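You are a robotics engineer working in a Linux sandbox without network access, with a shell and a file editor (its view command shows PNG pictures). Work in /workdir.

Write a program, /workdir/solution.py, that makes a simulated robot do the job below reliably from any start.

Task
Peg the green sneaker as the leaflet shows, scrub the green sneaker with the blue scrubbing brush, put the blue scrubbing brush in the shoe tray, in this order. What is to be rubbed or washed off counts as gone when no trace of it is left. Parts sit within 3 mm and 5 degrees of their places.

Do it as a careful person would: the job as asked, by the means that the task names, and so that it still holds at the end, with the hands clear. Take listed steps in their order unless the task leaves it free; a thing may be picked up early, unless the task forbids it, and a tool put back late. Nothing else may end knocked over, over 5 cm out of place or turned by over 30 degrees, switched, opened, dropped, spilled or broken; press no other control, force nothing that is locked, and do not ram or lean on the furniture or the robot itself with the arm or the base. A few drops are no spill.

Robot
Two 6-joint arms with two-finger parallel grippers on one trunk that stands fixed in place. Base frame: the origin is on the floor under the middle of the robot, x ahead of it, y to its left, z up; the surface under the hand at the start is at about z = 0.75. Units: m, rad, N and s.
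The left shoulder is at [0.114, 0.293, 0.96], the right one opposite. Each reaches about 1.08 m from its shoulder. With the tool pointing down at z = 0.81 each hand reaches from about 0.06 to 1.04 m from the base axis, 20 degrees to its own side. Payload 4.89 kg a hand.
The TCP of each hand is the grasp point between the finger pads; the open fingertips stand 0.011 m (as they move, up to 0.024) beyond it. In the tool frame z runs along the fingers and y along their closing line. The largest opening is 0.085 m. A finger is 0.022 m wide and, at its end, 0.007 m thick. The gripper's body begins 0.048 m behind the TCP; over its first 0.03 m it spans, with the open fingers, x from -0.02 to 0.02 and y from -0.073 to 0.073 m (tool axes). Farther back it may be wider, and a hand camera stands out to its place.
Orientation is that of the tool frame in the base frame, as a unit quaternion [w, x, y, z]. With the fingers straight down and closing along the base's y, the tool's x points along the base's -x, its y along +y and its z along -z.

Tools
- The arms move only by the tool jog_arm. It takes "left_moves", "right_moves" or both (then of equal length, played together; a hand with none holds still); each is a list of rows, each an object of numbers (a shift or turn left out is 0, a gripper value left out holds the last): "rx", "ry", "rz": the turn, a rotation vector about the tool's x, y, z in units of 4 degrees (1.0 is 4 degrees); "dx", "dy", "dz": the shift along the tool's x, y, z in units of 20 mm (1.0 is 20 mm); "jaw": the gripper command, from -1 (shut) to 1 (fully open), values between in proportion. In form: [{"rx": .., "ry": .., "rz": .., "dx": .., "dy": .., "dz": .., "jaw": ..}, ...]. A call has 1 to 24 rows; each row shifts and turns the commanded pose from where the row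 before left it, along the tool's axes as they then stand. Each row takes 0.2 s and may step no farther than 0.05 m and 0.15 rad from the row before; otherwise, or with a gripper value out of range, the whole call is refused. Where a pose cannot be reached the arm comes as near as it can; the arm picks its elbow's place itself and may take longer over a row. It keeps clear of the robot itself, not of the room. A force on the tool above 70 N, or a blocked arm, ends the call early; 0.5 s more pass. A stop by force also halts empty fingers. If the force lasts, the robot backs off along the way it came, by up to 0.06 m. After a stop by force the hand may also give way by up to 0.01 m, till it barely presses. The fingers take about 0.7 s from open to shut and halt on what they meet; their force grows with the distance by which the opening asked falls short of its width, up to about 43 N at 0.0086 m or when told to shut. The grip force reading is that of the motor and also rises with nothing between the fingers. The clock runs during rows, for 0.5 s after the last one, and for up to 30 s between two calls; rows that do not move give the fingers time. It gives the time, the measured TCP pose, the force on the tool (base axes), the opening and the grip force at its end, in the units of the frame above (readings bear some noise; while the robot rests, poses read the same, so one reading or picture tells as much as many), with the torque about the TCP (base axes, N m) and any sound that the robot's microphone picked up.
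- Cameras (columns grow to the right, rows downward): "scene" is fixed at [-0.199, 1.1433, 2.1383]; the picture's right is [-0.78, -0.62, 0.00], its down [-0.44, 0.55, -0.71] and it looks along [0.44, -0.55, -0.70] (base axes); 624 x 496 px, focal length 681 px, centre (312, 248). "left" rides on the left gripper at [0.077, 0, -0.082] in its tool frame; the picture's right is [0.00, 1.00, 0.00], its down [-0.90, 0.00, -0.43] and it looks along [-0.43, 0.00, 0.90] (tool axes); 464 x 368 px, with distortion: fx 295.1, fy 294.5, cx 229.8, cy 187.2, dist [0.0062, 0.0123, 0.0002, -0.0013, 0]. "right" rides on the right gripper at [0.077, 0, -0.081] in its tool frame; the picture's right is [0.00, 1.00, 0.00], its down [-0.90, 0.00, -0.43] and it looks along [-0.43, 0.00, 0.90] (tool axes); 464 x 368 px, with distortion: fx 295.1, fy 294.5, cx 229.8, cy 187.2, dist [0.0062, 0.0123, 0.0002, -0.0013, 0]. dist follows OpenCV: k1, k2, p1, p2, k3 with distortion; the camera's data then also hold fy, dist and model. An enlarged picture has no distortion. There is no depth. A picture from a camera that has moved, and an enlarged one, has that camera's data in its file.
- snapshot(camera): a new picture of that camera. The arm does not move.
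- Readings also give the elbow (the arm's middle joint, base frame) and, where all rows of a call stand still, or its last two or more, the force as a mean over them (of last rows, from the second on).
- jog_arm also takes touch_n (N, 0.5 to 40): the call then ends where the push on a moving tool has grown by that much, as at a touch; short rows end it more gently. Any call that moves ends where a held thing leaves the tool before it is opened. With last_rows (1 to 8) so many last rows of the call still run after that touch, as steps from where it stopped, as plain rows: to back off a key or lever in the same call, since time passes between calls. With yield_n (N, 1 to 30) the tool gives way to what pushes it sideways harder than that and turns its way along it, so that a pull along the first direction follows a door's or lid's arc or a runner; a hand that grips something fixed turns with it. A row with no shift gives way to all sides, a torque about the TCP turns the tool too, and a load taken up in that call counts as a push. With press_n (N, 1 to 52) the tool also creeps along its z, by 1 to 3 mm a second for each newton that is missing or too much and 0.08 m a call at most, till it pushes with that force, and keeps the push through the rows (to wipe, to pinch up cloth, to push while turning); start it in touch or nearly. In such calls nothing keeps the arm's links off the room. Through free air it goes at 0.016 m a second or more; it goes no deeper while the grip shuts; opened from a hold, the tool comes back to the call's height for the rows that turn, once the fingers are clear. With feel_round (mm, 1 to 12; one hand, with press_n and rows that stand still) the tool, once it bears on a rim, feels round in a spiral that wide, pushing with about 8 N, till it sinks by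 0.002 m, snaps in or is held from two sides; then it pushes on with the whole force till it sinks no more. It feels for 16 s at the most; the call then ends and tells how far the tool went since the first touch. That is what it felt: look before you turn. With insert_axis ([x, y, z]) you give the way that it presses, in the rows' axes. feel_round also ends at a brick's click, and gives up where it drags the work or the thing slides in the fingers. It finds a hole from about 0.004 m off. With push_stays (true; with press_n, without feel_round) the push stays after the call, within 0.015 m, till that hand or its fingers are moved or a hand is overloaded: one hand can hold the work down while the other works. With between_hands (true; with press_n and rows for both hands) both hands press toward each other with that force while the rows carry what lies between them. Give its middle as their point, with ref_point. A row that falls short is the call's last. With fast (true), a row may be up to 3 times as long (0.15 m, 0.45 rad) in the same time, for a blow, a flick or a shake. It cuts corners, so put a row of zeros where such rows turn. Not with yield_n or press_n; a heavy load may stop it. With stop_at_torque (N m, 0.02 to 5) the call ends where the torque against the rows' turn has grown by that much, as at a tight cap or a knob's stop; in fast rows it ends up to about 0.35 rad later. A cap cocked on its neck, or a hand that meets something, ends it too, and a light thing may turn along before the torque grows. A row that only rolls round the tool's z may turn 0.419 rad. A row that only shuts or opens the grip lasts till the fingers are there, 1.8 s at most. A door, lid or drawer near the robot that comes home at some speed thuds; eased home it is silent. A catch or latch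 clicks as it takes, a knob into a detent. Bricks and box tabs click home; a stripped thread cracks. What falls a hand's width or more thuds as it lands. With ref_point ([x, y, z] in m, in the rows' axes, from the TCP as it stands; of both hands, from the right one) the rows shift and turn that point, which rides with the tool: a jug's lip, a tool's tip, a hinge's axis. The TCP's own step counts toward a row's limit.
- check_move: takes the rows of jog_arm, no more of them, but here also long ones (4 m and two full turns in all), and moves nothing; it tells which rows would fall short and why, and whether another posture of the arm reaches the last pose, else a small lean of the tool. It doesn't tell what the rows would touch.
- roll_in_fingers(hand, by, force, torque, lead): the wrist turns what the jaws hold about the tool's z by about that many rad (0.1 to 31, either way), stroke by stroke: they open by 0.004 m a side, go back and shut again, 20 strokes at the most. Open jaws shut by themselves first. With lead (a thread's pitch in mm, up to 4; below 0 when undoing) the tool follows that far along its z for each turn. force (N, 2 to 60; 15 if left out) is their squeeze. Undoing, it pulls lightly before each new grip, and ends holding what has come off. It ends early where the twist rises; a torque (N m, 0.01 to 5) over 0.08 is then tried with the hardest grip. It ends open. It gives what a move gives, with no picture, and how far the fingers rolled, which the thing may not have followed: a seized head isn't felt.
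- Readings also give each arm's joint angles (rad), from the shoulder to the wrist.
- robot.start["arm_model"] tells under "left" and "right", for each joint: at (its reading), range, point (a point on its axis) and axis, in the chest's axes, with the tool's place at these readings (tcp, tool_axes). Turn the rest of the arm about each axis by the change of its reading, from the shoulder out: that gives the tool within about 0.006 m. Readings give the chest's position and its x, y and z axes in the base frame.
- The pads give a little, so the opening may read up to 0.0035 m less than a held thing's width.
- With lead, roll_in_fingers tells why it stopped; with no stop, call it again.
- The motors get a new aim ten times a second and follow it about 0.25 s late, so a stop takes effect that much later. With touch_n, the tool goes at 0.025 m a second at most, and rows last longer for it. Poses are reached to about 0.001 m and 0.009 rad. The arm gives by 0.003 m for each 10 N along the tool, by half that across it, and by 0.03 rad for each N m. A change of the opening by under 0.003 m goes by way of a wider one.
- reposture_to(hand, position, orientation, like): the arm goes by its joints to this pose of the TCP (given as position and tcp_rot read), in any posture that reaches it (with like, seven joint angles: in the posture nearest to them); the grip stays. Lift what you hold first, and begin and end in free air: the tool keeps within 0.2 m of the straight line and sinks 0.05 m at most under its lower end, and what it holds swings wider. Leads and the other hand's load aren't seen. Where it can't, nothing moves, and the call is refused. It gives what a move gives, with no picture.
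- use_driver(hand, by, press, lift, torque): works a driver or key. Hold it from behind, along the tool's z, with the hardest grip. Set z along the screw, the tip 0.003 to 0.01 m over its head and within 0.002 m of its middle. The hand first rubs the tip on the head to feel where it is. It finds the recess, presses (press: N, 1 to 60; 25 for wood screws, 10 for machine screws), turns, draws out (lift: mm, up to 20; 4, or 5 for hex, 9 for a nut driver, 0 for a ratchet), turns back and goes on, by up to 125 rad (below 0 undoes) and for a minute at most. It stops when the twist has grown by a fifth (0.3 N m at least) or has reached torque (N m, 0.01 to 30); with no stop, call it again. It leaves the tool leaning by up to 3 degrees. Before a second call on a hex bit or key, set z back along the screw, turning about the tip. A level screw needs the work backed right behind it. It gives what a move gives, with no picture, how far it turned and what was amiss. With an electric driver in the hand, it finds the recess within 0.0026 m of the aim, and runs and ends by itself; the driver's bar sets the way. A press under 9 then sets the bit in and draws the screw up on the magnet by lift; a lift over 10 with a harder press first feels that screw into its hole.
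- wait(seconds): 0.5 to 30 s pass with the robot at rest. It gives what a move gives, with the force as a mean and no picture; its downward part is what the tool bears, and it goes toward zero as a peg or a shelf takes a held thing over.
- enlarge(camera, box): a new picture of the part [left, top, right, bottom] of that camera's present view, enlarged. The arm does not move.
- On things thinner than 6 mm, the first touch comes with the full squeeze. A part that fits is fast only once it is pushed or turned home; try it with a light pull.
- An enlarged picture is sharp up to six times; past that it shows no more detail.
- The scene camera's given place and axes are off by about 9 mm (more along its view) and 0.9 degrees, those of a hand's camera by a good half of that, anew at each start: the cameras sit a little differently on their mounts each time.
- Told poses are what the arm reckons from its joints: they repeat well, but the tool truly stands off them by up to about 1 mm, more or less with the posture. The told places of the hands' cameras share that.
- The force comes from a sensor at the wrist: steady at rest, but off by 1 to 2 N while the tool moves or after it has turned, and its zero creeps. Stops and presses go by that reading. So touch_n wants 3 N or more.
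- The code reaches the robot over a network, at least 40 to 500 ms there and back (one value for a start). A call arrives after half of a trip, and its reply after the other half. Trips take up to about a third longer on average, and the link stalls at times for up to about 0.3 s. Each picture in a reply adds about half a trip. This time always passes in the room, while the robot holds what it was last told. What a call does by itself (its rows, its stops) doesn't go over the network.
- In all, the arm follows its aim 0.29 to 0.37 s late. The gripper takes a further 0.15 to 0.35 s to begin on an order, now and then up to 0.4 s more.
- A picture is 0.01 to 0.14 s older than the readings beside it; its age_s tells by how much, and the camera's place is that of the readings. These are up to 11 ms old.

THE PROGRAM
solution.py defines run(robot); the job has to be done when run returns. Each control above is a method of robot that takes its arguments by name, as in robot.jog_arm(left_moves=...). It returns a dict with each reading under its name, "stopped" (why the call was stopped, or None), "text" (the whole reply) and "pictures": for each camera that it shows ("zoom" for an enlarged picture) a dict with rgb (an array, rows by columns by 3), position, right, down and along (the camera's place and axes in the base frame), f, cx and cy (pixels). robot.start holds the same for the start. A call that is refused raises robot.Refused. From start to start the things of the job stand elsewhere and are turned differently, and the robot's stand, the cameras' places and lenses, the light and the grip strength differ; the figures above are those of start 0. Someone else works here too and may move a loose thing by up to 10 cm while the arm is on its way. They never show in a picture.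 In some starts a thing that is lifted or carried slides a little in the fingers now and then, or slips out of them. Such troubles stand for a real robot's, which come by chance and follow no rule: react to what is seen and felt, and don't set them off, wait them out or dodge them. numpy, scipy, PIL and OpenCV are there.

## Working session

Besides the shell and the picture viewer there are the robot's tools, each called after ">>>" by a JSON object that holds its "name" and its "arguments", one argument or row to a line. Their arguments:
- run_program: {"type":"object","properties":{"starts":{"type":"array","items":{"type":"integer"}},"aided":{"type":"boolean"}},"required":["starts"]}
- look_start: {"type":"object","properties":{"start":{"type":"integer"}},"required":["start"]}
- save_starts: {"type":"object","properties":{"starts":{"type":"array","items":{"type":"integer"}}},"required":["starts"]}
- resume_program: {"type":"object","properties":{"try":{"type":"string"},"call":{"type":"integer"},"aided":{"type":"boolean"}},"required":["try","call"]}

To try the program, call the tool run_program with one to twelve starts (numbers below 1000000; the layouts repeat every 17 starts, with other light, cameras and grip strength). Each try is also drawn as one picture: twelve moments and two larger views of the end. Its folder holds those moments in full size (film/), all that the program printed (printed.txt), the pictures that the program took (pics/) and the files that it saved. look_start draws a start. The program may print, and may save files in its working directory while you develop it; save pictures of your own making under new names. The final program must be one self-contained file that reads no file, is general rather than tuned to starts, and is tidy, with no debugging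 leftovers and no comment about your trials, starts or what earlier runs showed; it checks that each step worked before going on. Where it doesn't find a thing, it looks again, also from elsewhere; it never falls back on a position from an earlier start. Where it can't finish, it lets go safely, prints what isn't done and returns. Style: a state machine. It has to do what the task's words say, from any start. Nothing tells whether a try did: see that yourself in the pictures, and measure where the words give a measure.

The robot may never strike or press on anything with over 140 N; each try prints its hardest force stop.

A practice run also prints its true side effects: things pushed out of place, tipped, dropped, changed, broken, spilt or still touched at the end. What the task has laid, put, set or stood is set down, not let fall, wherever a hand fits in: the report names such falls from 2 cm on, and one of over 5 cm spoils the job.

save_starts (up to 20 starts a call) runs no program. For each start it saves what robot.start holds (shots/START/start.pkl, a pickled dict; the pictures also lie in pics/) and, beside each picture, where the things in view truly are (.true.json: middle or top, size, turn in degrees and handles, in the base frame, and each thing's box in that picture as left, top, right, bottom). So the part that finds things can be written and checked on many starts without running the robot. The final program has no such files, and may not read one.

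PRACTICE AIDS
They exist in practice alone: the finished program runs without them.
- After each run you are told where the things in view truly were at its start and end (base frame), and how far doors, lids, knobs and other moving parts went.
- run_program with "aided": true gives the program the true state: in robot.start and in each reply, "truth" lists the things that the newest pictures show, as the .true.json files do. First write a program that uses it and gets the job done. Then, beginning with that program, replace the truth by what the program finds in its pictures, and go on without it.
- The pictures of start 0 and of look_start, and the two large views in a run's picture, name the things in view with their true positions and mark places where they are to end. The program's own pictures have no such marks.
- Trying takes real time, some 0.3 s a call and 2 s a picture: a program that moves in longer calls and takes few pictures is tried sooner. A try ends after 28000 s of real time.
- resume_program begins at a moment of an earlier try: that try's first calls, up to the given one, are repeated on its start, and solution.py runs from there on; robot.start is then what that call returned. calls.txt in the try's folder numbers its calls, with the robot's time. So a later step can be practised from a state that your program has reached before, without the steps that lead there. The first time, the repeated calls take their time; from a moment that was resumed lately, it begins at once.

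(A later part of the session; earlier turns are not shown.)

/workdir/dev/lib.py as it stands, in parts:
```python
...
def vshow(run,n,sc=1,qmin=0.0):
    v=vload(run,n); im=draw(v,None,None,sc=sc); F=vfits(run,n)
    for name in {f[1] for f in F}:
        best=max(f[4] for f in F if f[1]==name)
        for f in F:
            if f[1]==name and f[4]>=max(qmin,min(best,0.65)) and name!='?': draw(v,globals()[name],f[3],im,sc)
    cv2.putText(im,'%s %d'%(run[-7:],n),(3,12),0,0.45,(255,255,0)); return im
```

```bash
cd /workdir/dev; W=200 ./lg 054_start127 348 404; sed -n 115,144p src/b_shapes.py; cat lib.py 2>/dev/null | head -60
```

```text
 348 617.3 jog r 20 [ 428.5 -559.7 1080. ] F [-1.4,0.0,1.7] M [0.06,-0.23,0.04] gap 0.0503 0.1 
 348 617.3 STATE scrub
 349 618.7 jog l 3 [ 632.9 66.2 1057.2] F [1.2,-1.5,-0.1] M [0.22,0.08,-0.07] gap 0.0477 22.5 
 350 618.7 fit SNEAKER (611.5 66.7 772.1 | yaw -90.6 tilt 0.1) q 0.73 d [-0.3 -0.1 0.1 -0. -0. -0. ]
 350 618.7 fit SNEAKER (611.5 66.7 772.1 | yaw -90.6 tilt 0.1) q 0.73 d [-3.3 -0.1 0.1 -0. -0. -0.6]
 351 621.3 jog l 6 [564.6 110.3 931. ] F [1.4,-0.6,0.6] M [0.09,0.14,-0.03] gap 0.0477 21.6 
 352 621.3 in_hand BRUSH_DOWN (490.5 102.5 889.5 | yaw 179.8 tilt 12.3) q 0.82 of 10 slid [-0.5 -0.6 -0.9 0.1 2.7 -0.5]
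 353 623.0 jog l 2 [566.5 106.5 912.5] F [1.7,-0.4,0.4] M [0.06,0.19,-0.05] gap 0.0477 21.5 
 354 624.9 jog l 8 {'touch_n': 3} [566.7 103.8 901.8] F [0.1,0.2,0.5] M [-0.01,-0.08,0.04] gap 0.0477 22.0 row 6 (left touch 
 355 630.5 jog l 24 {'press_n': 3.0} [567.8 157.9 891.2] F [0.3,-1.3,1.5] M [-0.07,-0.04,0.02] gap 0.0474 21.8 
 356 636.2 jog l 24 {'press_n': 3.0} [567.7 204.8 876.5] F [0.4,-0.4,3.3] M [-0.05,-0.06,0.07] gap 0.0474 22.0 
 357 639.0 jog l 10 {'press_n': 3.0} [568.1 206.1 875.7] F [-0.9,3.4,1.5] M [0.07,-0.09,0.0] gap 0.0474 22.0 
 358 640.2 jog l 2 [560.3 216.8 895.7] F [-0.8,-0.4,-0.7] M [0.01,-0.14,0.06] gap 0.0474 22.1 
 359 643.4 jog l 12 [570.8 -95.3 915.3] F [0.4,-0.8,0.6] M [0.06,0.06,0.03] gap 0.0474 21.6 
 360 643.4 in_hand BRUSH_DOWN (494.3 -78.4 886.1 | yaw -178.9 tilt 28.9) q 0.93 of 10 slid [ 0.6 -1.1 5.2 -0.8 -3.1 -0.2]
 360 643.4 FORCED DROP
 361 645.1 jog l 2 0.4917647058823529 [568.3 -88. 900.7] F [-0.2,-1.0,0.5] M [0.11,-0.03,0.01] gap 0.064 0.0 
 362 647.0 jog l 1 -1.0 [568.3 -87.9 900.6] F [-0.1,-0.7,0.3] M [0.08,-0.02,-0.01] gap 0.0 18.6 {'heard': 'thud,thud'}
 362 647.0 SETBACK the left hand lost what it held
 363 648.0 jog r 1 [ 428.8 -559.6 1079.8] F [-1.1,-0.2,2.4] M [0.08,-0.2,0.04] gap 0.0503 0.1 
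 364 649.0 jog l 1 [568.3 -87.9 900.6] F [-0.4,-0.9,0.1] M [0.12,-0.06,-0.02] gap 0.0 18.1 
 365 650.4 jog l 3 [568.3 -87.6 940.1] F [0.5,-0.3,-0.4] M [0.07,0.08,0.0] gap 0.0 18.5 
 365 650.4 STATE retrieve_brush
 366 651.5 jog r 1 [ 428.8 -559.6 1079.8] F [-1.0,-0.2,1.5] M [0.08,-0.2,0.04] gap 0.0503 0.0 
 367 653.7 jog l 6 [ 580.6 -86.9 1057.3] F [-0.4,-1.1,-0.2] M [0.14,-0.04,-0.03] gap 0.0 18.1 
 368 653.7 askew 24 1.5s
 369 657.1 jog l 4 [ 481.8 -71.7 1130.4] F [0.5,-0.3,0.2] M [0.1,0.1,-0.01] gap 0.0 19.1 
 370 657.1 askew 24 1.5s
 371 660.4 jog l 4 [ 555.5 -217.6 1056.8] F [-0.5,-0.3,0.1] M [0.05,-0.07,-0.03] gap 0.0 18.8 
 372 660.4 askew 24 1.5s
 373 664.2 jog l 6 [ 556.2 42.3 1056.3] F [-0.7,-0.7,-0.1] M [0.12,-0.1,-0.03] gap 0.0 18.8 
 374 664.2 askew 24 1.5s
 375 668.8 jog l 10 [ 482.1 127.2 1048.1] F [2.0,-1.0,0.9] M [0.26,0.33,-0.03] gap 0.0 18.4 
 376 668.8 fit BRUSH_DOWN (503.0 50.6 784.4 | yaw -89.6 tilt 37.6) q 0.57 d [-5.2 -7.7 8.2 -1. 1.5 1.2]
 376 668.8 fit BRUSH_DOWN (500.8 103.8 796.4 | yaw 89.5 tilt 42.2) q 0.56 d [-10.4 23. 22.7 6.4 -3.6 3.2]
 376 668.8 fit BRUSH_DOWN (499.5 101.2 804.8 | yaw 89.1 tilt 42.8) q 0.59 d [-9.2 21.5 20.1 5.6 -0.3 0.2]
 377 672.0 jog l 10 [ 616.2 -88.3 1052. ] F [-0.7,-0.6,0.2] M [0.08,-0.09,0.0] gap 0.0 18.2 
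 378 672.0 askew 24 1.5s
 379 676.6 jog l 10 [ 751.6 -128.6 1050.4] F [1.9,-1.0,0.8] M [0.21,0.31,-0.02] gap 0.0 18.5 
 380 676.6 fit BRUSH_UP (779.6 -215.5 768.0 | yaw -8.0 tilt 13.6) q 0.45 d [ 4.9 -1.9 -9. -7.2 -2. 0.3]
 380 676.6 fit BRUSH_UP (791.4 -221.1 769.8 | yaw -10.7 tilt 40.3) q 0.46 d [ -1.5 -0.8 -0.1 -11.2 0.7 -2. ]
 380 676.6 fit BRUSH_DOWN (805.2 -214.5 766.5 | yaw -15.8 tilt 12.8) q 0.49 d [ 17.8 -9.9 -11. -13.8 -1.8 0.4]
 380 676.6 fit BRUSH_DOWN (786.5 -214.6 759.3 | yaw -12.2 tilt 7.0) q 0.43 d [ 17.7 -9.6 -18.9 -10.6 -3.6 1.6]
 380 676.6 fit BRUSH_UP (794.5 -221.8 769.5 | yaw -9.7 tilt 39.2) q 0.47 d [ -6.6 -3. 9.6 -14.4 0.1 -1.8]
 380 676.6 fit BRUSH_DOWN (786.6 -215.6 758.7 | yaw -12.2 tilt 8.7) q 0.43 d [ 8.5 -5.7 -9.7 -8.3 -1.6 1.1]
 380 676.6 fit BRUSH_UP (794.6 -221.9 769.1 | yaw -9.7 tilt 38.5) q 0.48 d [-10.5 -3.2 20.6 -23.3 3. -0.2]
 380 676.6 fit BRUSH_DOWN (796.9 -214.9 763.0 | yaw -14.1 tilt 8.5) q 0.44 d [ 3.7 -2.6 -1.9 -4.5 -0. 0.7]
 381 680.0 jog l 10 [ 476. -88.5 1056. ] F [-0.8,-1.0,0.2] M [0.16,-0.08,-0.05] gap 0.0 18.8 
 382 680.0 askew 24 1.4s
 382 680.0 SETBACK what has fallen wasn't seen
 383 682.7 jog r 1 [ 429.5 -559.7 1079.4] F [-1.5,-0.5,1.1] M [0.12,-0.26,0.03] gap 0.0503 0.0 
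 384 683.7 jog l 1 [ 476.6 -88.3 1056. ] F [-0.6,-1.2,0.1] M [0.16,-0.09,-0.06] gap 0.0 19.1 
 384 683.7 STATE retrieve_brush
 385 684.8 jog r 1 [ 429.5 -559.7 1079.4] F [-1.5,-0.4,1.2] M [0.11,-0.26,0.03] gap 0.0503 0.1 
 386 686.2 jog l 3 [ 581.8 -88.1 1056.7] F [-1.0,-1.1,-0.3] M [0.15,-0.16,-0.05] gap 0.0 18.6 
 387 686.2 askew 24 1.4s
 388 689.5 jog l 4 [ 482.6 -73.3 1131.6] F [0.6,-1.3,0.8] M [0.24,0.12,0.0] gap 0.0 18.7 
 389 689.5 askew 24 1.4s
 390 694.1 jog l 10 [ 527.5 87.4 1054.6] F [2.4,-1.1,1.7] M [0.3,0.34,-0.04] gap 0.0 18.4 
 391 694.1 fit BRUSH_DOWN (503.3 11.4 781.6 | yaw -87.5 tilt 32.8) q 0.40 d [-7.3 -1.9 0.3 -4.1 -2.1 -1.4]
 392 698.1 jog l 14 [ 556.7 -218.2 1057.3] F [-0.3,-0.4,0.2] M [0.08,-0.04,-0.02] gap 0.0 18.6 
 393 698.1 askew 24 1.5s
 394 701.8 jog l 6 [ 556.6 41.8 1057. ] F [-0.6,-0.5,-0.1] M [0.1,-0.08,-0.03] gap 0.0 19.3 
 395 701.8 askew 24 1.4s
 396 706.3 jog l 10 [ 482.4 126.3 1042.7] F [2.0,-1.0,1.5] M [0.28,0.31,-0.03] gap 0.0 18.1 
 397 706.3 fit BRUSH_DOWN (502.6 55.2 781.8 | yaw -91.3 tilt 48.4) q 0.69 d [ -9.5 -12.1 8.7 -2.2 -2.4 -3.4]
 397 706.3 fit BRUSH_DOWN (502.1 53.8 786.2 | yaw -89.8 tilt 40.5) q 0.58 d [-8.1 -5.5 5.2 -0.7 -1.4 -1.7]
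 397 706.3 fit BRUSH_DOWN (501.6 61.4 789.7 | yaw -91.2 tilt 47.5) q 0.70 d [ -0.7 -16.1 15. -11.8 -3.7 -5.2]
 397 706.3 fit BRUSH_DOWN (501.1 80.1 792.9 | yaw 90.2 tilt 46.4) q 0.64 d [-8.6 16.1 14.6 11.1 -3.1 3.4]
 397 706.3 bristles_up False
 398 709.5 jog l 10 [ 520.2 330.5 1080.6] F [-0.3,-1.0,-0.2] M [0.18,-0.03,-0.03] gap 0.0 18.7 
 400 711.5 jog l 1 0.6470588235294117 [ 520.3 330.1 1080.1] F [-0.6,-0.8,-0.2] M [0.13,-0.08,-0.03] gap 0.0699 0.1 
 401 715.1 jog l 13 [538.5 131.8 890.6] F [-1.1,0.1,1.5] M [0.1,-0.2,-0.24] gap 0.0718 0.0 row 13 (left hand): the force on the tool passed its limit at 70 N (th {'stops so far': '1,the hardest at 70 
 401 715.1 SETBACK stopped in row 13 (left hand): the force on the tool passed its limit at 70 N (the readings are from after the stop); the commanded pose is now the measured one
 402 716.9 jog r 1 [ 429.8 -560.1 1079.7] F [-1.3,-0.2,1.6] M [0.1,-0.24,0.03] gap 0.0503 0.0 {'stops so far': '1,the hardest at 70 N'}
 403 717.9 jog l 1 [538.2 131.9 890.9] F [-1.2,-0.7,1.4] M [0.05,-0.26,-0.24] gap 0.0751 0.1 {'stops so far': '1,the hardest at 70 N'}
 404 719.3 jog l 3 [538. 132. 930.8] F [-2.7,-0.9,-1.1] M [0.08,-0.19,-0.27] gap 0.0733 0.1 {'stops so far': '1,the hardest at 70 N'}
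 404 719.3 STATE retrieve_brush
    "heel": ([(-100, -46, 78), (-120, -46, 73), (-134, -47, 65), (-115, -41, 75), (-76, -41, 83), (-92, -31, 81),
              (-120, -30, 74), (-135, -30, 65), (-134, -21, 66), (-105, -23, 79)], BARE_GREEN, 0.06),
    "groove": ([(-54, -49.5, 83), (-100, -49.5, 77), (-120, -49.5, 72), (-132, -49, 65)], BARE_GREEN, 0.06),
    "collar": ([(-104, 16, 78), (-118, 16, 73), (-128, 17, 65), (-127, 31, 66), (-112, 43, 77), (-84, 42, 86),
                (-84, 36, 86), (-112, 36, 77), (-122, 28, 71), (-115, 20, 75), (-82, 23, 84)], BARE_GREEN, 0.06)}

# The brush lies with its bristles up or down; x runs from the head to the tail.
BRUSH_SIDE = np.array([(-117.5, 0, 8), (-113, 12, 8), (-99, 22, 7), (-79, 24.5, 5), (-60, 20.3, 4), (-45, 11.3, 5),
                       (-20, 8.3, 6), (10, 9.6, 6), (40, 11, 6), (90, 7.6, 6), (112.5, 7.5, 6), (118, 0, 7)])
BRUSH_HEAD = -79.0
FLIP = shift(z=30) @ turn(x=180)


def brush_shape(side, tint, need):
    lines = [(side[::-1], tint), (side * (1, -1, 1), tint)]
    height = 10 * round(side[6, 2] / 10)
    probes = [((x, 0, height), (x, y, height), BLUE) for x in (-25, 15, 55) for y in (-20, 20)]
    return Shape(lines=lines, bodies=[], probes=probes + side_probes(lines, 6, 35),
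                 base=TABLE, cell=3, yaws=np.arange(-180, 180, 3), step=3, need=need)


BRUSH_UP = brush_shape(BRUSH_SIDE, PALE_BLUE, 0.68)
BRUSH_DOWN = brush_shape(np.c_[BRUSH_SIDE[:, :2], (29, 28, 27, 25, 23) + (24,) * 7], (-6, 0, 6), 0.6)

TRAY_RIM = (341, 211, 12.5)
TRAY = Shape(
    lines=rim_lines(*TRAY_RIM), bodies=[], probes=side_probes(rim_lines(*TRAY_RIM), 8, 45),
    base=TABLE, cell=4, yaws=np.arange(0, 180, 3), step=6, need=0.55)


import sys; sys.path.insert(0,"/workdir/dev")
import glob,pickle,os,sys,time
exec(''.join(open(f).read() for f in sorted(glob.glob('/workdir/dev/src/[a-d]_*.py'))))
from data import load,SUR,mont,things
np.set_printoptions(precision=2,suppress=True,linewidth=170)
MOUNT=frame(np.array([[0,1,0],[-0.9028,0,-0.43],[-0.43,0,0.9028]]).T,(76.8,0,-82))
def mk(p,corr=np.eye(4),gap=85): return View(p,corr,MOUNT,gap)
def draw(view,shape,pose,im=None,sc=2,col=(255,0,255)):
    if im is None:
        im=view.rgb.copy(); c,_=cv2.findContours(255-view.free,cv2.RETR_LIST,cv2.CHAIN_APPROX_NONE); cv2.drawContours(im,c,-1,(255,0,0),1)
        im=cv2.resize(im,None,fx=sc,fy=sc,interpolation=cv2.INTER_CUBIC)
    if shape is not None:
      P,N,T=edge_samples(view,shape,pose)
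      for u in view.project(apply(pose,P)): cv2.circle(im,tuple(((u+0.5)*sc-0.5).round().astype(int).tolist()),0 if sc<2 else 1,col,-1)
    return im
def tpose(t,z,dyaw=0): return shift(t['centre'][0]*1000,t['centre'][1]*1000,z)@turn(z=t['yaw']+dyaw)
def cals():
    if os.path.exists('/workdir/dev/cal2.pkl'): return pickle.load(open('/workdir/dev/cal2.pkl','rb'))
    C={}
    for d in SUR:
        S=load(d); C[d]=dict(l=calibrate([mk(S[k]) for k in 'o0 o1 s0 s1 s2 s3 s4 s5 s6 s7 c0 c1 c2 r0 r2'.split()])[0],r=calibrate([mk(S['b%d'%k]) for k in range(6)])[0])
    pickle.dump(C,open('/workdir/dev/cal2.pkl','wb')); return C
def vload(run,n,pre='v'):
    d=pickle.load(open('/workdir/runs/%s/%s%04d.pkl'%(run,pre,n),'rb')); p=dict(d['pic']); p['rgb']=cv2.imdecode(p['rgb'],1); v=View(p,d['corr'],d['mount'],d['gap']); v.truth=d['truth']; v.gap=d['gap']; return v
def vfits(run,n): return [f for f in pickle.load(open('/workdir/runs/%s/fits.pkl'%run,'rb')) if f[0]==n]
def vshow(run,n,sc=1,qmin=0.0):
    v=vload(run,n); im=draw(v,None,None,sc=sc); F=vfits(run,n)
    for name in {f[1] for f in F}:
        best=max(f[4] for f in F if f[1]==name)
        for f in F:
            if f[1]==name and f[4]>=max(qmin,min(best,0.65)) and name!='?': draw(v,globals()[name],f[3],im,sc)
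    cv2.putText(im,'%s %d'%(run[-7:],n),(3,12),0,0.45,(255,255,0)); return im
```

```bash
cd /workdir/dev; W=170 ./lg 054_start134 38 95 | grep -v "jog r"; sed -n 264,272p src/e_job.py
```

```text
 38 64.2 fit CRADLE (666.7 164.9 749.8 | yaw -90.0 tilt 0.2) q 0.91 d [ 0.2 0.4 -0.2 0.2 -0. -0. ]
 38 64.2 fit CRADLE (666.7 164.9 749.8 | yaw -90.0 tilt 0.2) q 0.91 d [-3.8 -3.6 -0.2 0.2 -0. 0. ]
 38 64.2 fit BAR (663.6 264.1 752.5 | yaw 3.5 tilt 0.2) q 0.24 d [-3. -0.7 -1.3 0. 0. 3.5]
 38 64.2 fit BAR (667.3 114.2 755.0 | yaw 0.1 tilt 0.2) q 0.92 d [0.6 0.3 1.1 0.1 0. 0.1]
 38 64.2 STATE take_bar
 39 67.0 jog l 4 [841.5 169.6 998.4] F [-0.5,0.4,0.1] M [-0.05,-0.06,0.0] gap 0.0444 0.1 
 40 67.0 fit BAR (885.1 270.3 754.6 | yaw 87.5 tilt 0.0) q 0.87 d [-0.2 0.9 0.6 -0. -0. -0.5]
 40 67.0 fit BAR (666.7 114.5 755.1 | yaw -180.0 tilt 0.0) q 0.53 d [ 2.7 6.3 1.1 -0. 0. 6. ]
 40 67.0 fit PEG (940.3 333.6 775.9 | yaw 1.1 tilt 0.1) q 1.00 d [ 4.2 3.3 -0.1 -0. -0.1 1.1]
 40 67.0 fit PEG (940.2 333.6 775.9 | yaw 2.2 tilt 0.1) q 1.00 d [22.1 18.2 -0.1 -0. -0.1 2.2]
 40 67.0 fit PEG (934.8 203.2 775.9 | yaw -4.4 tilt 0.0) q 1.00 d [ 4.7 7.9 -0.1 0. -0. -4.4]
 40 67.0 fit PEG (934.8 203.2 775.9 | yaw -4.3 tilt 0.0) q 1.00 d [-4.3 4.9 -0.1 0. -0. -4.3]
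 40 67.0 fit PEG (934.8 203.2 775.9 | yaw 3.6 tilt 0.0) q 1.00 d [ 4.7 -4.1 -0.1 -0. -0. 3.6]
 40 67.0 fit PEG (934.8 203.2 775.9 | yaw 3.6 tilt 0.0) q 1.00 d [22.7 10.9 -0.1 -0. -0. 3.6]
 41 69.4 jog l 1 -0.05882352941176472 [841.6 169.6 997.9] F [-0.2,0.0,-0.2] M [0.0,-0.03,-0.01] gap 0.0405 0.1 
 42 73.2 jog l 14 [880.8 238. 865.6] F [-1.9,-0.4,1.4] M [-0.09,-0.24,0.18] gap 0.0405 0.1 
 43 73.2 fit BAR (885.2 270.1 753.9 | yaw 87.6 tilt 0.0) q 0.87 d [-0.2 -0.1 -0.6 0. 0. 0.1]
 44 74.9 jog l 2 [881.2 238.2 829.9] F [-1.4,-0.1,1.4] M [-0.12,-0.14,0.17] gap 0.0405 0.0 
 45 77.6 jog l 8 {'touch_n': 5} [881.2 238.3 793.5] F [-0.6,-0.6,0.3] M [0.1,-0.07,0.0] gap 0.0405 0.0 row 8 (left touch 
 45 77.6 SETBACK the left hand met something on its way down
 47 79.8 jog l 1 [881.2 238.3 793.5] F [-0.6,-0.5,-0.2] M [0.08,-0.09,-0.01] gap 0.0405 0.0 
 48 81.3 jog l 3 [881.6 237.6 833.4] F [-0.5,-0.3,-0.7] M [0.04,-0.07,0.0] gap 0.0405 0.0 
 48 81.3 STATE check_bars
 49 85.3 jog l 15 [ 685.8 163.8 1008.3] F [1.9,-0.1,-1.8] M [0.16,0.26,-0.18] gap 0.0405 0.0 
 50 85.3 fit CRADLE (666.3 164.9 749.6 | yaw -90.0 tilt 0.2) q 0.91 d [-0. -0.3 -0.4 0.2 -0. -0. ]
 50 85.3 fit CRADLE (666.3 164.9 749.6 | yaw -90.0 tilt 0.2) q 0.91 d [-4. -4.3 -0.4 0.2 -0. 0. ]
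 50 85.3 fit BAR (668.5 267.6 753.5 | yaw -0.2 tilt 0.2) q 0.10 d [ 2.2 2.7 -0. -0. 0. -0.2]
 50 85.3 fit BAR (667.1 114.1 753.9 | yaw 0.1 tilt 0.2) q 0.93 d [0.8 0.3 0.3 0.1 0. 0.1]
 50 85.3 STATE take_bar
 51 88.2 jog l 4 [843.1 169.5 997.2] F [1.3,0.0,-2.2] M [0.14,0.16,-0.16] gap 0.0405 0.1 
 52 88.2 fit BAR (885.0 270.1 754.5 | yaw 87.5 tilt 0.0) q 0.86 d [-0.4 1. 0.5 -0. -0. -0.5]
 52 88.2 fit BAR (666.6 114.4 755.2 | yaw -180.0 tilt 0.0) q 0.53 d [2.8 6.4 1.2 0. 0. 6. ]
 52 88.2 fit PEG (940.1 333.3 775.9 | yaw 4.6 tilt 0.0) q 1.00 d [-1.9 -2.9 -0.1 0. -0. 4.6]
 52 88.2 fit PEG (940.1 333.3 775.8 | yaw 1.5 tilt 0.1) q 1.00 d [22.1 18.1 -0.2 0. -0.1 1.5]
 52 88.2 fit PEG (934.6 202.9 775.9 | yaw 5.6 tilt 0.0) q 0.96 d [ 4.6 7.7 -0.1 0. -0. 5.6]
 52 88.2 fit PEG (937.5 268.2 775.9 | yaw -0.9 tilt 0.0) q 0.74 d [ 4.5 -5. -0.1 0. -0. -0.9]
 52 88.2 fit PEG (937.5 268.1 775.9 | yaw 3.1 tilt 0.0) q 0.73 d [22.5 7. -0.1 -0. -0. 3.1]
 52 88.2 fit PEG (934.6 202.9 775.9 | yaw 5.3 tilt 0.0) q 0.98 d [22.6 10.7 -0.1 0. -0. 5.3]
 53 90.2 jog l 1 -0.05882352941176472 [842.9 169.3 997.7] F [1.4,-0.4,-1.7] M [0.2,0.19,-0.18] gap 0.0405 0.1 
 54 94.0 jog l 14 [881.1 237.2 864.6] F [-0.2,-0.4,0.2] M [0.04,-0.04,0.01] gap 0.0405 0.0 
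 55 94.0 fit BAR (885.1 269.9 753.8 | yaw 87.6 tilt 0.0) q 0.87 d [-0.3 -0.1 -0.7 -0. 0. 0.1]
 56 95.7 jog l 2 [881.2 237.2 830.5] F [-0.3,-0.6,-0.6] M [0.08,-0.04,0.01] gap 0.0405 0.1 
 57 98.5 jog l 9 {'touch_n': 5} [881. 237.5 793.6] F [-0.4,0.3,0.9] M [-0.02,0.0,0.0] gap 0.0405 0.1 row 9 (left touch 
 57 98.5 SETBACK the left hand met something on its way down
 59 100.8 jog l 1 [881.1 237.5 793.6] F [0.1,0.3,-0.1] M [-0.04,0.01,-0.01] gap 0.0405 0.1 
 60 102.3 jog l 3 [881. 237.6 833.5] F [-0.4,0.2,-0.5] M [-0.02,-0.05,0.0] gap 0.0405 0.1 
 60 102.3 STATE check_bars
 61 106.2 jog l 15 [ 684.3 164.6 1008.1] F [1.7,-0.1,-1.8] M [0.16,0.24,-0.18] gap 0.0405 0.0 
 62 106.2 fit CRADLE (666.5 164.9 749.7 | yaw -90.0 tilt 0.2) q 0.91 d [-0. 0.2 -0.3 0.2 -0.1 0. ]
 62 106.2 fit CRADLE (666.5 164.9 749.7 | yaw -90.0 tilt 0.2) q 0.91 d [-0. -3.8 -0.3 0.2 -0.1 0. ]
 62 106.2 fit BAR (662.7 263.7 752.9 | yaw 2.2 tilt 0.2) q 0.16 d [-3.8 -1.2 -0.6 -0. 0. 2.2]
 62 106.2 fit BAR (667.2 114.1 754.7 | yaw 0.1 tilt 0.2) q 0.96 d [0.7 0.2 0.9 0.1 0. 0. ]
 62 106.2 STATE take_bar
 63 108.8 jog l 4 [842.4 169.8 998.1] F [1.9,-0.3,-1.2] M [0.18,0.23,-0.18] gap 0.0405 0.1 
 64 108.8 fit BAR (885.3 270.4 754.3 | yaw 87.5 tilt 0.0) q 0.87 d [-0.1 0.7 0.3 -0. -0. -0.5]
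 64 108.8 fit BAR (667.1 114.7 754.1 | yaw 179.7 tilt 0.0) q 0.53 d [ 2.3 6. 0.1 -0. -0. 5.7]
 64 108.8 fit BAR (666.6 114.3 754.9 | yaw 0.2 tilt 0.0) q 0.53 d [ 0.3 15.1 0.9 0. -0. -13.8]
 64 108.8 fit PEG (940.2 333.5 775.9 | yaw 1.3 tilt 0.1) q 0.99 d [ 3.9 3.1 -0.1 -0. -0.1 1.3]
 64 108.8 fit PEG (940.2 333.5 775.9 | yaw 3.1 tilt 0.0) q 1.00 d [21.9 18.1 -0.1 -0. -0. 3.1]
 64 108.8 fit PEG (934.7 203.1 775.9 | yaw -4.1 tilt 0.0) q 0.95 d [ 7.4 4.7 -0.1 0. -0. -4.1]
 64 108.8 fit PEG (937.7 268.4 775.9 | yaw -1.9 tilt 0.0) q 0.73 d [10.3 -2. -0.1 -0. -0. -1.9]
 64 108.8 fit PEG (937.7 268.4 775.9 | yaw -1.5 tilt 0.0) q 0.73 d [22.3 7. -0.1 -0. -0. -1.5]
 64 108.8 fit PEG (934.7 203.1 775.9 | yaw 3.9 tilt 0.0) q 0.93 d [22.4 10.7 -0.1 0. -0. 3.9]
 65 110.7 jog l 1 -0.05882352941176472 [842.5 170. 997.8] F [1.4,0.2,-1.5] M [0.13,0.18,-0.17] gap 0.0405 0.1 
 66 114.5 jog l 14 [881.4 237.2 865.5] F [-0.1,0.1,0.2] M [-0.02,-0.02,0.0] gap 0.0405 0.0 
 67 114.5 fit BAR (885.0 270.0 754.0 | yaw 87.5 tilt 0.0) q 0.87 d [-0.4 0.3 -0.4 0. -0. -0. ]
 68 116.2 jog l 2 [881.6 237.2 829.5] F [0.3,0.2,0.4] M [-0.04,0.04,0.01] gap 0.0405 0.1 
 69 118.9 jog l 8 {'touch_n': 5} [881.6 237.4 793.8] F [-0.9,-0.2,0.7] M [0.02,-0.09,0.01] gap 0.0405 0.1 row 8 (left touch 
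 69 118.9 SETBACK the left hand met something on its way down
 71 121.1 jog l 1 [881.7 237.4 793.8] F [-0.4,-0.4,0.3] M [0.06,-0.04,0.0] gap 0.0405 0.1 
 72 122.6 jog l 3 [881.7 237.1 833.8] F [-0.2,-0.1,-0.6] M [0.02,-0.04,0.0] gap 0.0405 0.0 
 72 122.6 STATE check_bars
 73 126.5 jog l 15 [ 683.8 165. 1006.7] F [1.8,-0.2,-2.1] M [0.2,0.25,-0.19] gap 0.0405 0.1 
 74 126.5 fit CRADLE (666.7 165.1 749.6 | yaw -90.0 tilt 0.2) q 0.91 d [-0.2 0.1 -0.4 0.2 -0.1 0. ]
 74 126.5 fit CRADLE (666.7 165.1 749.6 | yaw -90.0 tilt 0.2) q 0.91 d [-0.2 -3.9 -0.4 0.2 -0.1 0. ]
 74 126.5 fit CRADLE (666.7 199.1 749.6 | yaw -90.0 tilt 0.2) q 0.54 d [ 5.7 -3.9 -0.4 0.1 -0.1 0. ]
 74 126.5 fit BAR (662.9 264.2 753.3 | yaw 3.4 tilt 0.2) q 0.20 d [-3.8 -0.8 -0.1 0. 0. 3.4]
 74 126.5 fit BAR (667.3 114.3 754.8 | yaw 0.1 tilt 0.2) q 0.93 d [0.6 0.2 1.2 0.1 0. 0.1]
 74 126.5 STATE take_bar
 75 129.2 jog l 4 [841.7 169.7 997.2] F [1.5,0.1,-1.7] M [0.13,0.18,-0.18] gap 0.0405 0.1 
 76 129.2 fit BAR (885.0 270.0 754.1 | yaw 87.6 tilt 0.0) q 0.87 d [-0.5 -0.6 0.1 -0. -0. 1.6]
 76 129.2 fit PEG (939.8 333.0 775.9 | yaw 3.8 tilt 0.1) q 1.00 d [-2.2 -3. -0.1 -0. -0.1 3.8]
 76 129.2 fit PEG (939.8 333.0 775.9 | yaw 3.9 tilt 0.1) q 1.00 d [21.8 18. -0.1 -0. -0.1 3.9]
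 76 129.2 fit PEG (934.5 202.8 775.9 | yaw -6.8 tilt 0.0) q 0.93 d [ 7.5 4.8 -0.1 0. -0. -6.8]
 76 129.2 fit PEG (937.5 268.1 775.9 | yaw -0.5 tilt 0.0) q 0.74 d [ 7.4 -4.9 -0.1 0. -0. -0.5]
 76 129.2 fit PEG (937.3 268.1 775.9 | yaw -5.2 tilt 0.0) q 0.74 d [22.3 7.1 -0.1 -0. -0. -5.2]
 76 129.2 fit PEG (934.5 202.8 775.9 | yaw 4.8 tilt 0.0) q 0.93 d [22.4 10.8 -0.1 0. -0. 4.8]
 77 131.2 jog l 1 -0.05882352941176472 [841.6 169.6 997.7] F [1.3,-0.2,-1.6] M [0.17,0.16,-0.18] gap 0.0405 0.1 
 78 134.9 jog l 14 [881. 238. 865.2] F [-0.3,-0.4,0.2] M [0.05,-0.05,0.01] gap 0.0405 0.1 
 79 134.9 fit BAR (885.1 269.7 753.8 | yaw 87.6 tilt 0.0) q 0.87 d [-0.3 -0.1 -0.3 0. 0. 0.1]
 80 136.6 jog l 2 [881.3 238. 830. ] F [-0.2,-0.1,0.1] M [0.01,-0.02,0.01] gap 0.0405 0.0 
 81 139.6 jog l 9 {'touch_n': 5} [880.6 238. 791.8] F [-1.0,0.3,0.1] M [-0.02,0.02,0.0] gap 0.04 0.0 row 9 (left touch 
 82 141.3 jog l 1 -1.0 [881.6 237.3 792.1] F [1.1,0.2,1.0] M [-0.03,0.0,-0.03] gap 0.0299 23.5 
 83 143.5 jog l 6 [841.3 239.3 796.3] F [0.4,0.0,-1.0] M [-0.01,0.06,-0.02] gap 0.0299 23.8 
 84 145.0 jog l 2 {'touch_n': 4.0} [841.3 239.7 792.2] F [-0.4,-0.2,0.2] M [-0.11,-0.05,0.01] gap 0.0299 24.0 row 2 (left touch 
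 85 146.5 jog l 1 0.03529411764705892 [841.3 239.7 792.2] F [-0.3,0.1,0.1] M [-0.03,-0.03,0.01] gap 0.0444 0.0 
 86 148.2 jog l 4 [841.2 239.7 842.6] F [-0.2,0.1,-0.1] M [-0.01,-0.02,0.0] gap 0.0444 0.1 
 86 148.2 STATE take_bar
 87 152.2 jog l 15 [841.4 169.4 998. ] F [1.3,0.3,-1.8] M [0.09,0.18,-0.17] gap 0.0444 0.1 
 88 152.2 fit BAR (843.3 272.6 753.9 | yaw 87.3 tilt 0.0) q 1.00 d [ 0.6 -0.8 -0.1 -0. 0. -0.7]
 88 152.2 fit PEG (940.2 333.3 775.9 | yaw -1.6 tilt 0.1) q 1.00 d [ 3.9 3.7 -0.1 0. -0.1 -1.6]
 88 152.2 fit PEG (935.0 203.1 775.9 | yaw -5.2 tilt 0.0) q 1.00 d [ 4.7 5.5 -0.1 0. -0. -5.2]
 88 152.2 fit PEG (935.0 203.1 775.9 | yaw 4.9 tilt 0.0) q 1.00 d [-4.3 5.5 -0.1 0. -0. 4.9]
 88 152.2 fit PEG (937.9 268.3 775.9 | yaw 2.4 tilt 0.0) q 0.66 d [ 7.6 -4.3 -0.1 -0. -0. 2.4]
 89 155.2 jog l 1 -0.05882352941176472 [841.3 169.5 998. ] F [1.0,0.3,-1.6] M [0.1,0.13,-0.17] gap 0.0405 0.1 
 90 159.1 jog l 15 [843.4 271.7 853.7] F [-0.2,-0.1,0.1] M [0.01,0.0,0.03] gap 0.0405 0.0 
 91 159.1 fit BAR (843.5 272.6 754.3 | yaw 87.4 tilt 0.0) q 0.92 d [ 0. -0.2 0.5 0. -0. 0.1]
 92 160.8 jog l 2 [843.3 272.6 818.6] F [-0.4,0.0,0.2] M [-0.01,-0.05,0.02] gap 0.0405 0.0 
 93 163.3 jog l 8 {'touch_n': 5} [843.8 272.6 778.3] F [0.2,0.2,0.0] M [-0.02,0.01,-0.02] gap 0.0405 0.1 
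 94 164.8 jog l 1 -1.0 [843.5 272.5 779.7] F [-0.2,0.6,0.3] M [-0.07,0.04,-0.02] gap 0.0299 24.6 
 95 166.1 jog l 2 [842.9 271.9 799.2] F [0.3,0.3,-1.8] M [-0.04,0.03,-0.02] gap 0.0299 23.9 
 95 166.1 STATE set_bar
        return "retrieve_bar" if len(self.filled) < self.taken else "take_bar"

    def take_bar(self):
        """Grip a bar by its middle; one that lies too near the pegs for that is first drawn out."""
        hand = self.left
        bars, view = self.find(hand, BAR, self.bar, 320, wanted=self.is_loose)
        bar, *self.spares = sorted(bars, key=lambda pose: pose[0, 3])
        pegs = [(inv(bar) @ peg)[:2, 3] for peg in detect(view, PEG, bar, 130, 6)]
        beside = sorted((peg for peg in pegs if abs(peg[0]) < 100 and abs(peg[1]) < 72), key=norm)
```

```bash
cd /workdir/dev; grep -l "met something on its way" ../runs/04[5-9]*/log.txt ../runs/05*/log.txt; for r in ../runs/045* ../runs/047* ../runs/053* ../runs/054*; do awk -v r=$(basename $r) '/STATE/{s=$4} /SETBACK/{ if (s=="take_bar"||s=="take_peg"||s=="take_sneaker"||s=="take_brush"||s=="set_bar"||s=="survey"||s=="stow"||s=="inspect"||s ~ /check/) {$2=""; print r, s, $0}}' $r/log.txt; done | cut -c1-150
```

```text
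../runs/045_start105/log.txt
../runs/045_start106/log.txt
../runs/047_start111/log.txt
../runs/047_start113/log.txt
../runs/047_start115/log.txt
../runs/047_start116/log.txt
../runs/048_start113/log.txt
../runs/049_start113/log.txt
../runs/054_start128/log.txt
../runs/054_start133/log.txt
../runs/054_start134/log.txt
045_start100 take_brush 188  SETBACK the thing is no longer where it was seen
045_start101 take_bar 48  SETBACK the left hand lost what it held
045_start106 set_bar 31  SETBACK the left hand lost what it held
047_start115 take_bar 45  SETBACK the left hand met something on its way down
047_start115 take_bar 57  SETBACK the left hand met something on its way down
047_start116 set_bar 60  SETBACK the left hand lost what it held
054_start127 take_bar 48  SETBACK the left hand lost what it held
054_start130 set_bar 31  SETBACK the left hand lost what it held
054_start134 take_bar 45  SETBACK the left hand met something on its way down
054_start134 take_bar 57  SETBACK the left hand met something on its way down
054_start134 take_bar 69  SETBACK the left hand met something on its way down
```

```bash
cd /workdir/dev; grep -n "PEG_BODY\|^PEG\b\|^BAR\b\|BAR_BODY" -A1 src/b_shapes.py | head -20; for r in ../runs/04[5-7]* ../runs/053* ../runs/054*; do awk -v r=$(basename $r) '/STATE/{s=$4} s=="take_bar" && /jog l/ && /touch_n.: 5/ {print r, $0}' $r/log.txt; done | sed 's/  */ /g' | awk '{z=$0; sub(/.*5} \[ ?/,"",z); split(z,a," "); if (a[3]+0>785) print $1,$2,substr(z,1,110)}'
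```

```text
57:BAR_BODY = box((-83, 83), (-15, 15), (0, 18))
58:BAR = Shape(
59-    lines=[(ring(x, 0, 18.4, 3.5), DARK) for x in (-55, 55)] * 4,
60:    bodies=[(BAR_BODY, DARK)],
61-    probes=[probe for x in (-55, 55) for probe in dot_probes(x, 0, 18, 9, DARK)] * 2
--
74:PEG_BODY = np.concatenate([ring(0, 0, z, radius, 24) for z, radius in ((1, 10.8), (67.5, 10.8), (70.5, 9))])
75:PEG = Shape(
76:    lines=[], bodies=[(PEG_BODY, YELLOW)],
77-    probes=[((0, 0, z), tuple(point), YELLOW) for z in (5, 35, 65) for point in ring(0, 0, z, 22, 4)[:4]]
--
83:    lines=[], bodies=[(apply(PEG_LYING_DOWN, PEG_BODY), YELLOW)],
84-    probes=[((x, 0, 20), (x, side, 20), YELLOW) for x in (-25, 0, 25) for side in (-19, 19)]
045_start100 46 882.7 303.3 790.5] F [-0.9, -0.1, 1.1] M [0.06, -0.02, 0.01] gap 0.0401 0.0 
045_start101 45 815.8 184.9 790.6] F [-0.1, 0.0, -0.1] M [0.0, 0.0, 0.0] gap 0.0401 0.0 
045_start102 46 842.9 180.9 789.9] F [-0.7, 0.0, 1.6] M [0.02, 0.05, 0.01] gap 0.0399 0.2 
045_start103 45 832.2 251. 790.2] F [0.2, 0.0, 0.6] M [-0.02, 0.02, 0.04] gap 0.0401 0.0 
045_start104 46 881.9 100.6 790.2] F [0.2, -0.9, -0.3] M [0.13, 0.04, 0.01] gap 0.04 0.0 row 8 (left touch 
045_start105 46 882.9 187.4 790.2] F [-0.5, 0.1, 1.0] M [-0.01, 0.0, 0.01] gap 0.0401 0.0 
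045_start106 79 781. 149.5 790.7] F [-1.4, 0.5, 2.3] M [-0.04, -0.04, 0.0] gap 0.0402 0.1 
045_start107 47 784.8 151.4 790.2] F [-0.4, -0.2, 1.0] M [0.03, -0.04, -0.01] gap 0.04 0.1 
047_start100 46 882.8 302.9 791.3] F [-1.4, -0.1, 0.0] M [-0.01, -0.01, -0.02] gap 0.0401 0.0 row 9 (left touch 
047_start110 46 832.8 136.3 790.5] F [-0.8, -0.2, 2.1] M [0.03, 0.02, -0.02] gap 0.04 0.0 
047_start111 47 792.7 238.2 789.9] F [0.5, 0.5, -0.3] M [-0.06, 0.07, -0.01] gap 0.0403 0.0 
047_start112 45 881.1 155.5 789.9] F [0.4, 0.2, 0.4] M [0.02, 0.14, 0.0] gap 0.04 0.0 
047_start113 45 822.3 200.5 790.4] F [-1.9, -0.4, 1.9] M [0.0, -0.1, -0.01] gap 0.04 0.0 
047_start114 47 781.7 187.9 789.5] F [0.0, 0.5, 0.0] M [-0.08, -0.01, 0.0] gap 0.0402 0.1 
047_start115 45 831.2 149.9 792.9] F [-0.4, -0.3, 1.3] M [0.02, -0.05, 0.03] gap 0.0405 0.0 row 9 (left touch 
047_start115 57 828.4 85.4 792.6] F [-0.4, 0.5, -0.3] M [-0.08, -0.06, 0.0] gap 0.0405 0.1 row 8 (left touch 
047_start115 69 830.6 149.7 790.7] F [-2.7, 0.4, 3.6] M [0.0, -0.15, 0.01] gap 0.0401 0.1 
047_start116 45 804.6 87.6 789.6] F [0.0, -0.2, 0.9] M [0.03, 0.0, 0.01] gap 0.04 0.0 
053_start117 45 882.8 302. 790. ] F [-0.1, 0.0, 0.2] M [-0.01, -0.04, 0.01] gap 0.0399 0.1 
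053_start118 45 816.5 186.1 790.3] F [-0.6, 0.5, 0.7] M [-0.06, 0.01, 0.0] gap 0.0399 0.0 
053_start119 45 843.2 180.8 790.3] F [-0.7, -0.2, 0.6] M [0.06, 0.01, 0.0] gap 0.04 0.1 
053_start120 45 833.1 186. 791. ] F [-0.4, 0.2, 0.0] M [-0.01, 0.02, 0.0] gap 0.04 0.1 row 8 (left touch 
053_start121 45 881.2 101.9 790.2] F [-0.6, 0.0, -0.3] M [-0.01, -0.09, 0.0] gap 0.04 0.0 
053_start122 45 881.8 188.3 789.2] F [-0.2, -0.3, -0.3] M [0.04, -0.05, 0.0] gap 0.0405 0.0 
053_start123 47 780.1 149.8 789.6] F [-0.9, 0.3, -0.4] M [-0.04, -0.13, 0.0] gap 0.04 0.0 
053_start124 47 785.8 152.4 791.2] F [-1.8, 0.1, 2.4] M [0.04, -0.07, 0.03] gap 0.04 0.0 
053_start125 45 820.2 97.9 790.1] F [-0.8, -0.1, 1.2] M [-0.02, 0.0, -0.01] gap 0.04 0.0 
053_start126 46 836.8 198.5 790.2] F [-1.7, -0.4, 2.4] M [0.06, -0.1, 0.0] gap 0.0399 0.1 
054_start127 46 832.2 202.3 790.2] F [-0.5, 0.1, 0.3] M [-0.02, 0.04, -0.02] gap 0.04 0.0 
054_start128 47 792.1 302.8 789.4] F [0.0, -0.7, -0.2] M [0.1, 0.0, 0.01] gap 0.0404 0.0 
054_start129 45 880.4 91.5 789.7] F [0.8, 0.2, 0.0] M [-0.01, 0.1, 0.01] gap 0.04 0.0 
054_start130 76 821.5 201.6 789.8] F [-0.3, -0.2, -0.2] M [0.02, 0.04, 0.0] gap 0.0399 0.0 row 9 (left touch 
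054_start131 47 782. 187.1 789.3] F [0.0, -0.3, 0.3] M [0.03, 0.0, 0.03] gap 0.0403 0.1 
054_start132 45 828.7 150.4 789.6] F [-0.1, -0.1, 0.1] M [0.01, -0.02, 0.03] gap 0.0399 0.1 
054_start133 45 805.1 151.3 789.7] F [-0.1, -0.4, 0.2] M [0.05, 0.0, 0.0] gap 0.0401 0.0 
054_start134 45 881.2 238.3 793.5] F [-0.6, -0.6, 0.3] M [0.1, -0.07, 0.0] gap 0.0405 0.0 row 8 (left touch 
054_start134 57 881. 237.5 793.6] F [-0.4, 0.3, 0.9] M [-0.02, 0.0, 0.0] gap 0.0405 0.1 row 9 (left touch 
054_start134 69 881.6 237.4 793.8] F [-0.9, -0.2, 0.7] M [0.02, -0.09, 0.01] gap 0.0405 0.1 row 8 (left touch 
054_start134 81 880.6 238. 791.8] F [-1.0, 0.3, 0.1] M [-0.02, 0.02, 0.0] gap 0.04 0.0 row 9 (left touch 
```

```bash
cd /workdir/dev; ./py <<E
ims=[vshow('054_start134',n,2,0.5) for n in (40,43)]
cv2.imwrite('/tmp/m.png',cv2.cvtColor(np.hstack(ims),cv2.COLOR_RGB2BGR))
E
```

```text
(no output)
```

View /tmp/m.png

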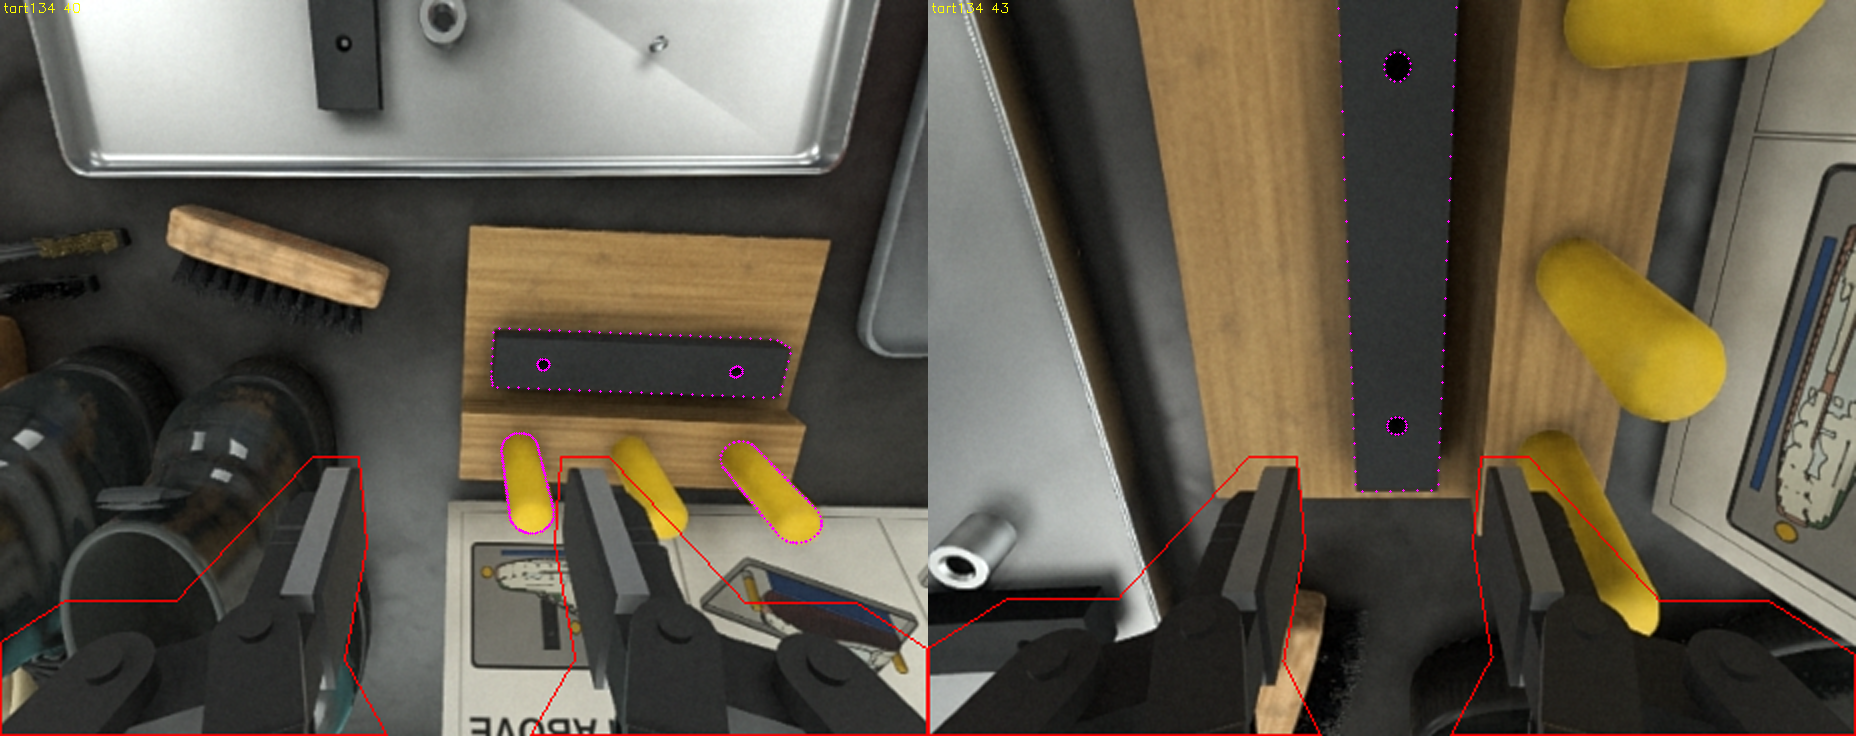

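```bash
cd /workdir/dev; cat ed.py; for s in 128 133; do echo "== $s"; ./st 054_start$s | fold -w 220; done
```

```text
class F:
    def __init__(s,name): import glob; s.p=glob.glob('/workdir/dev/src/%s_*.py'%name)[0]; s.s=open(s.p).read()
    def rep(s,a,b):
        assert s.s.count(a)==1,(a,s.s.count(a)); s.s=s.s.replace(a,b); open(s.p,'w').write(s.s); return s
    def between(s,a,b,new):
        i=s.s.index(a); j=s.s.index(b,i); s.s=s.s[:i]+new+s.s[j:]; open(s.p,'w').write(s.s); return s
== 128
0:survey 19:check_bars 21:take_bar 30:set_bar 38:check_bars 40:take_bar 52:take_bar 61:set_bar 69:check_bars 71:check_sneaker 83:take_sneaker 89:lay_sneaker 103:check_sneaker 105:check_pegs 107:take_peg 119:set_peg [119 
 FORCED DROP] [121  SETBACK the left hand lost what it held] 124:check_pegs 126:retrieve_peg 143:retrieve_peg 149:stand_peg 167:take_peg 180:set_peg 191:check_pegs 193:take_peg 205:set_peg [205  FORCED DROP] [207  SETBAC
K the left hand lost what it held] 210:check_pegs 212:retrieve_peg [225  SETBACK the left hand met something on its way down] 228:check_pegs 230:retrieve_peg [242  SETBACK the left hand met something on its way down] 245
:check_pegs 247:retrieve_peg [259  SETBACK the left hand met something on its way down] 262:check_pegs 264:retrieve_peg [277  SETBACK the left hand met something on its way down] 280:check_pegs 282:retrieve_peg [295  SET
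BACK something is in the left hand's way] 299:check_pegs 301:retrieve_peg [314  SETBACK the left hand met something on its way down] 317:check_pegs 319:retrieve_peg 333:retrieve_peg 347:retrieve_peg 363:retrieve_peg 376:
retrieve_peg [389  SETBACK the left hand met something on its way down] 392:check_pegs t=744.1
== 133
0:survey 17:check_bars 19:take_bar 28:set_bar 36:check_bars 38:take_bar 50:take_bar 59:set_bar 67:check_bars 69:check_sneaker 71:take_sneaker 77:lay_sneaker 91:check_sneaker 93:check_pegs 95:take_peg 107:set_peg [108  FO
RCED DROP] [110  SETBACK the left hand lost what it held] 113:check_pegs 115:retrieve_peg 133:retrieve_peg [146  SETBACK the left hand met something on its way down] 149:check_pegs 151:retrieve_peg [166  SETBACK the left
 hand met something on its way down] 169:check_pegs 171:retrieve_peg [184  SETBACK the left hand met something on its way down] 187:check_pegs 189:retrieve_peg 202:retrieve_peg 216:retrieve_peg 231:retrieve_peg 245:retri
eve_peg 259:retrieve_peg 272:retrieve_peg 285:retrieve_peg 298:retrieve_peg 311:retrieve_peg 324:retrieve_peg 337:retrieve_peg 350:retrieve_peg 363:retrieve_peg 376:retrieve_peg 389:retrieve_peg t=677.6
```

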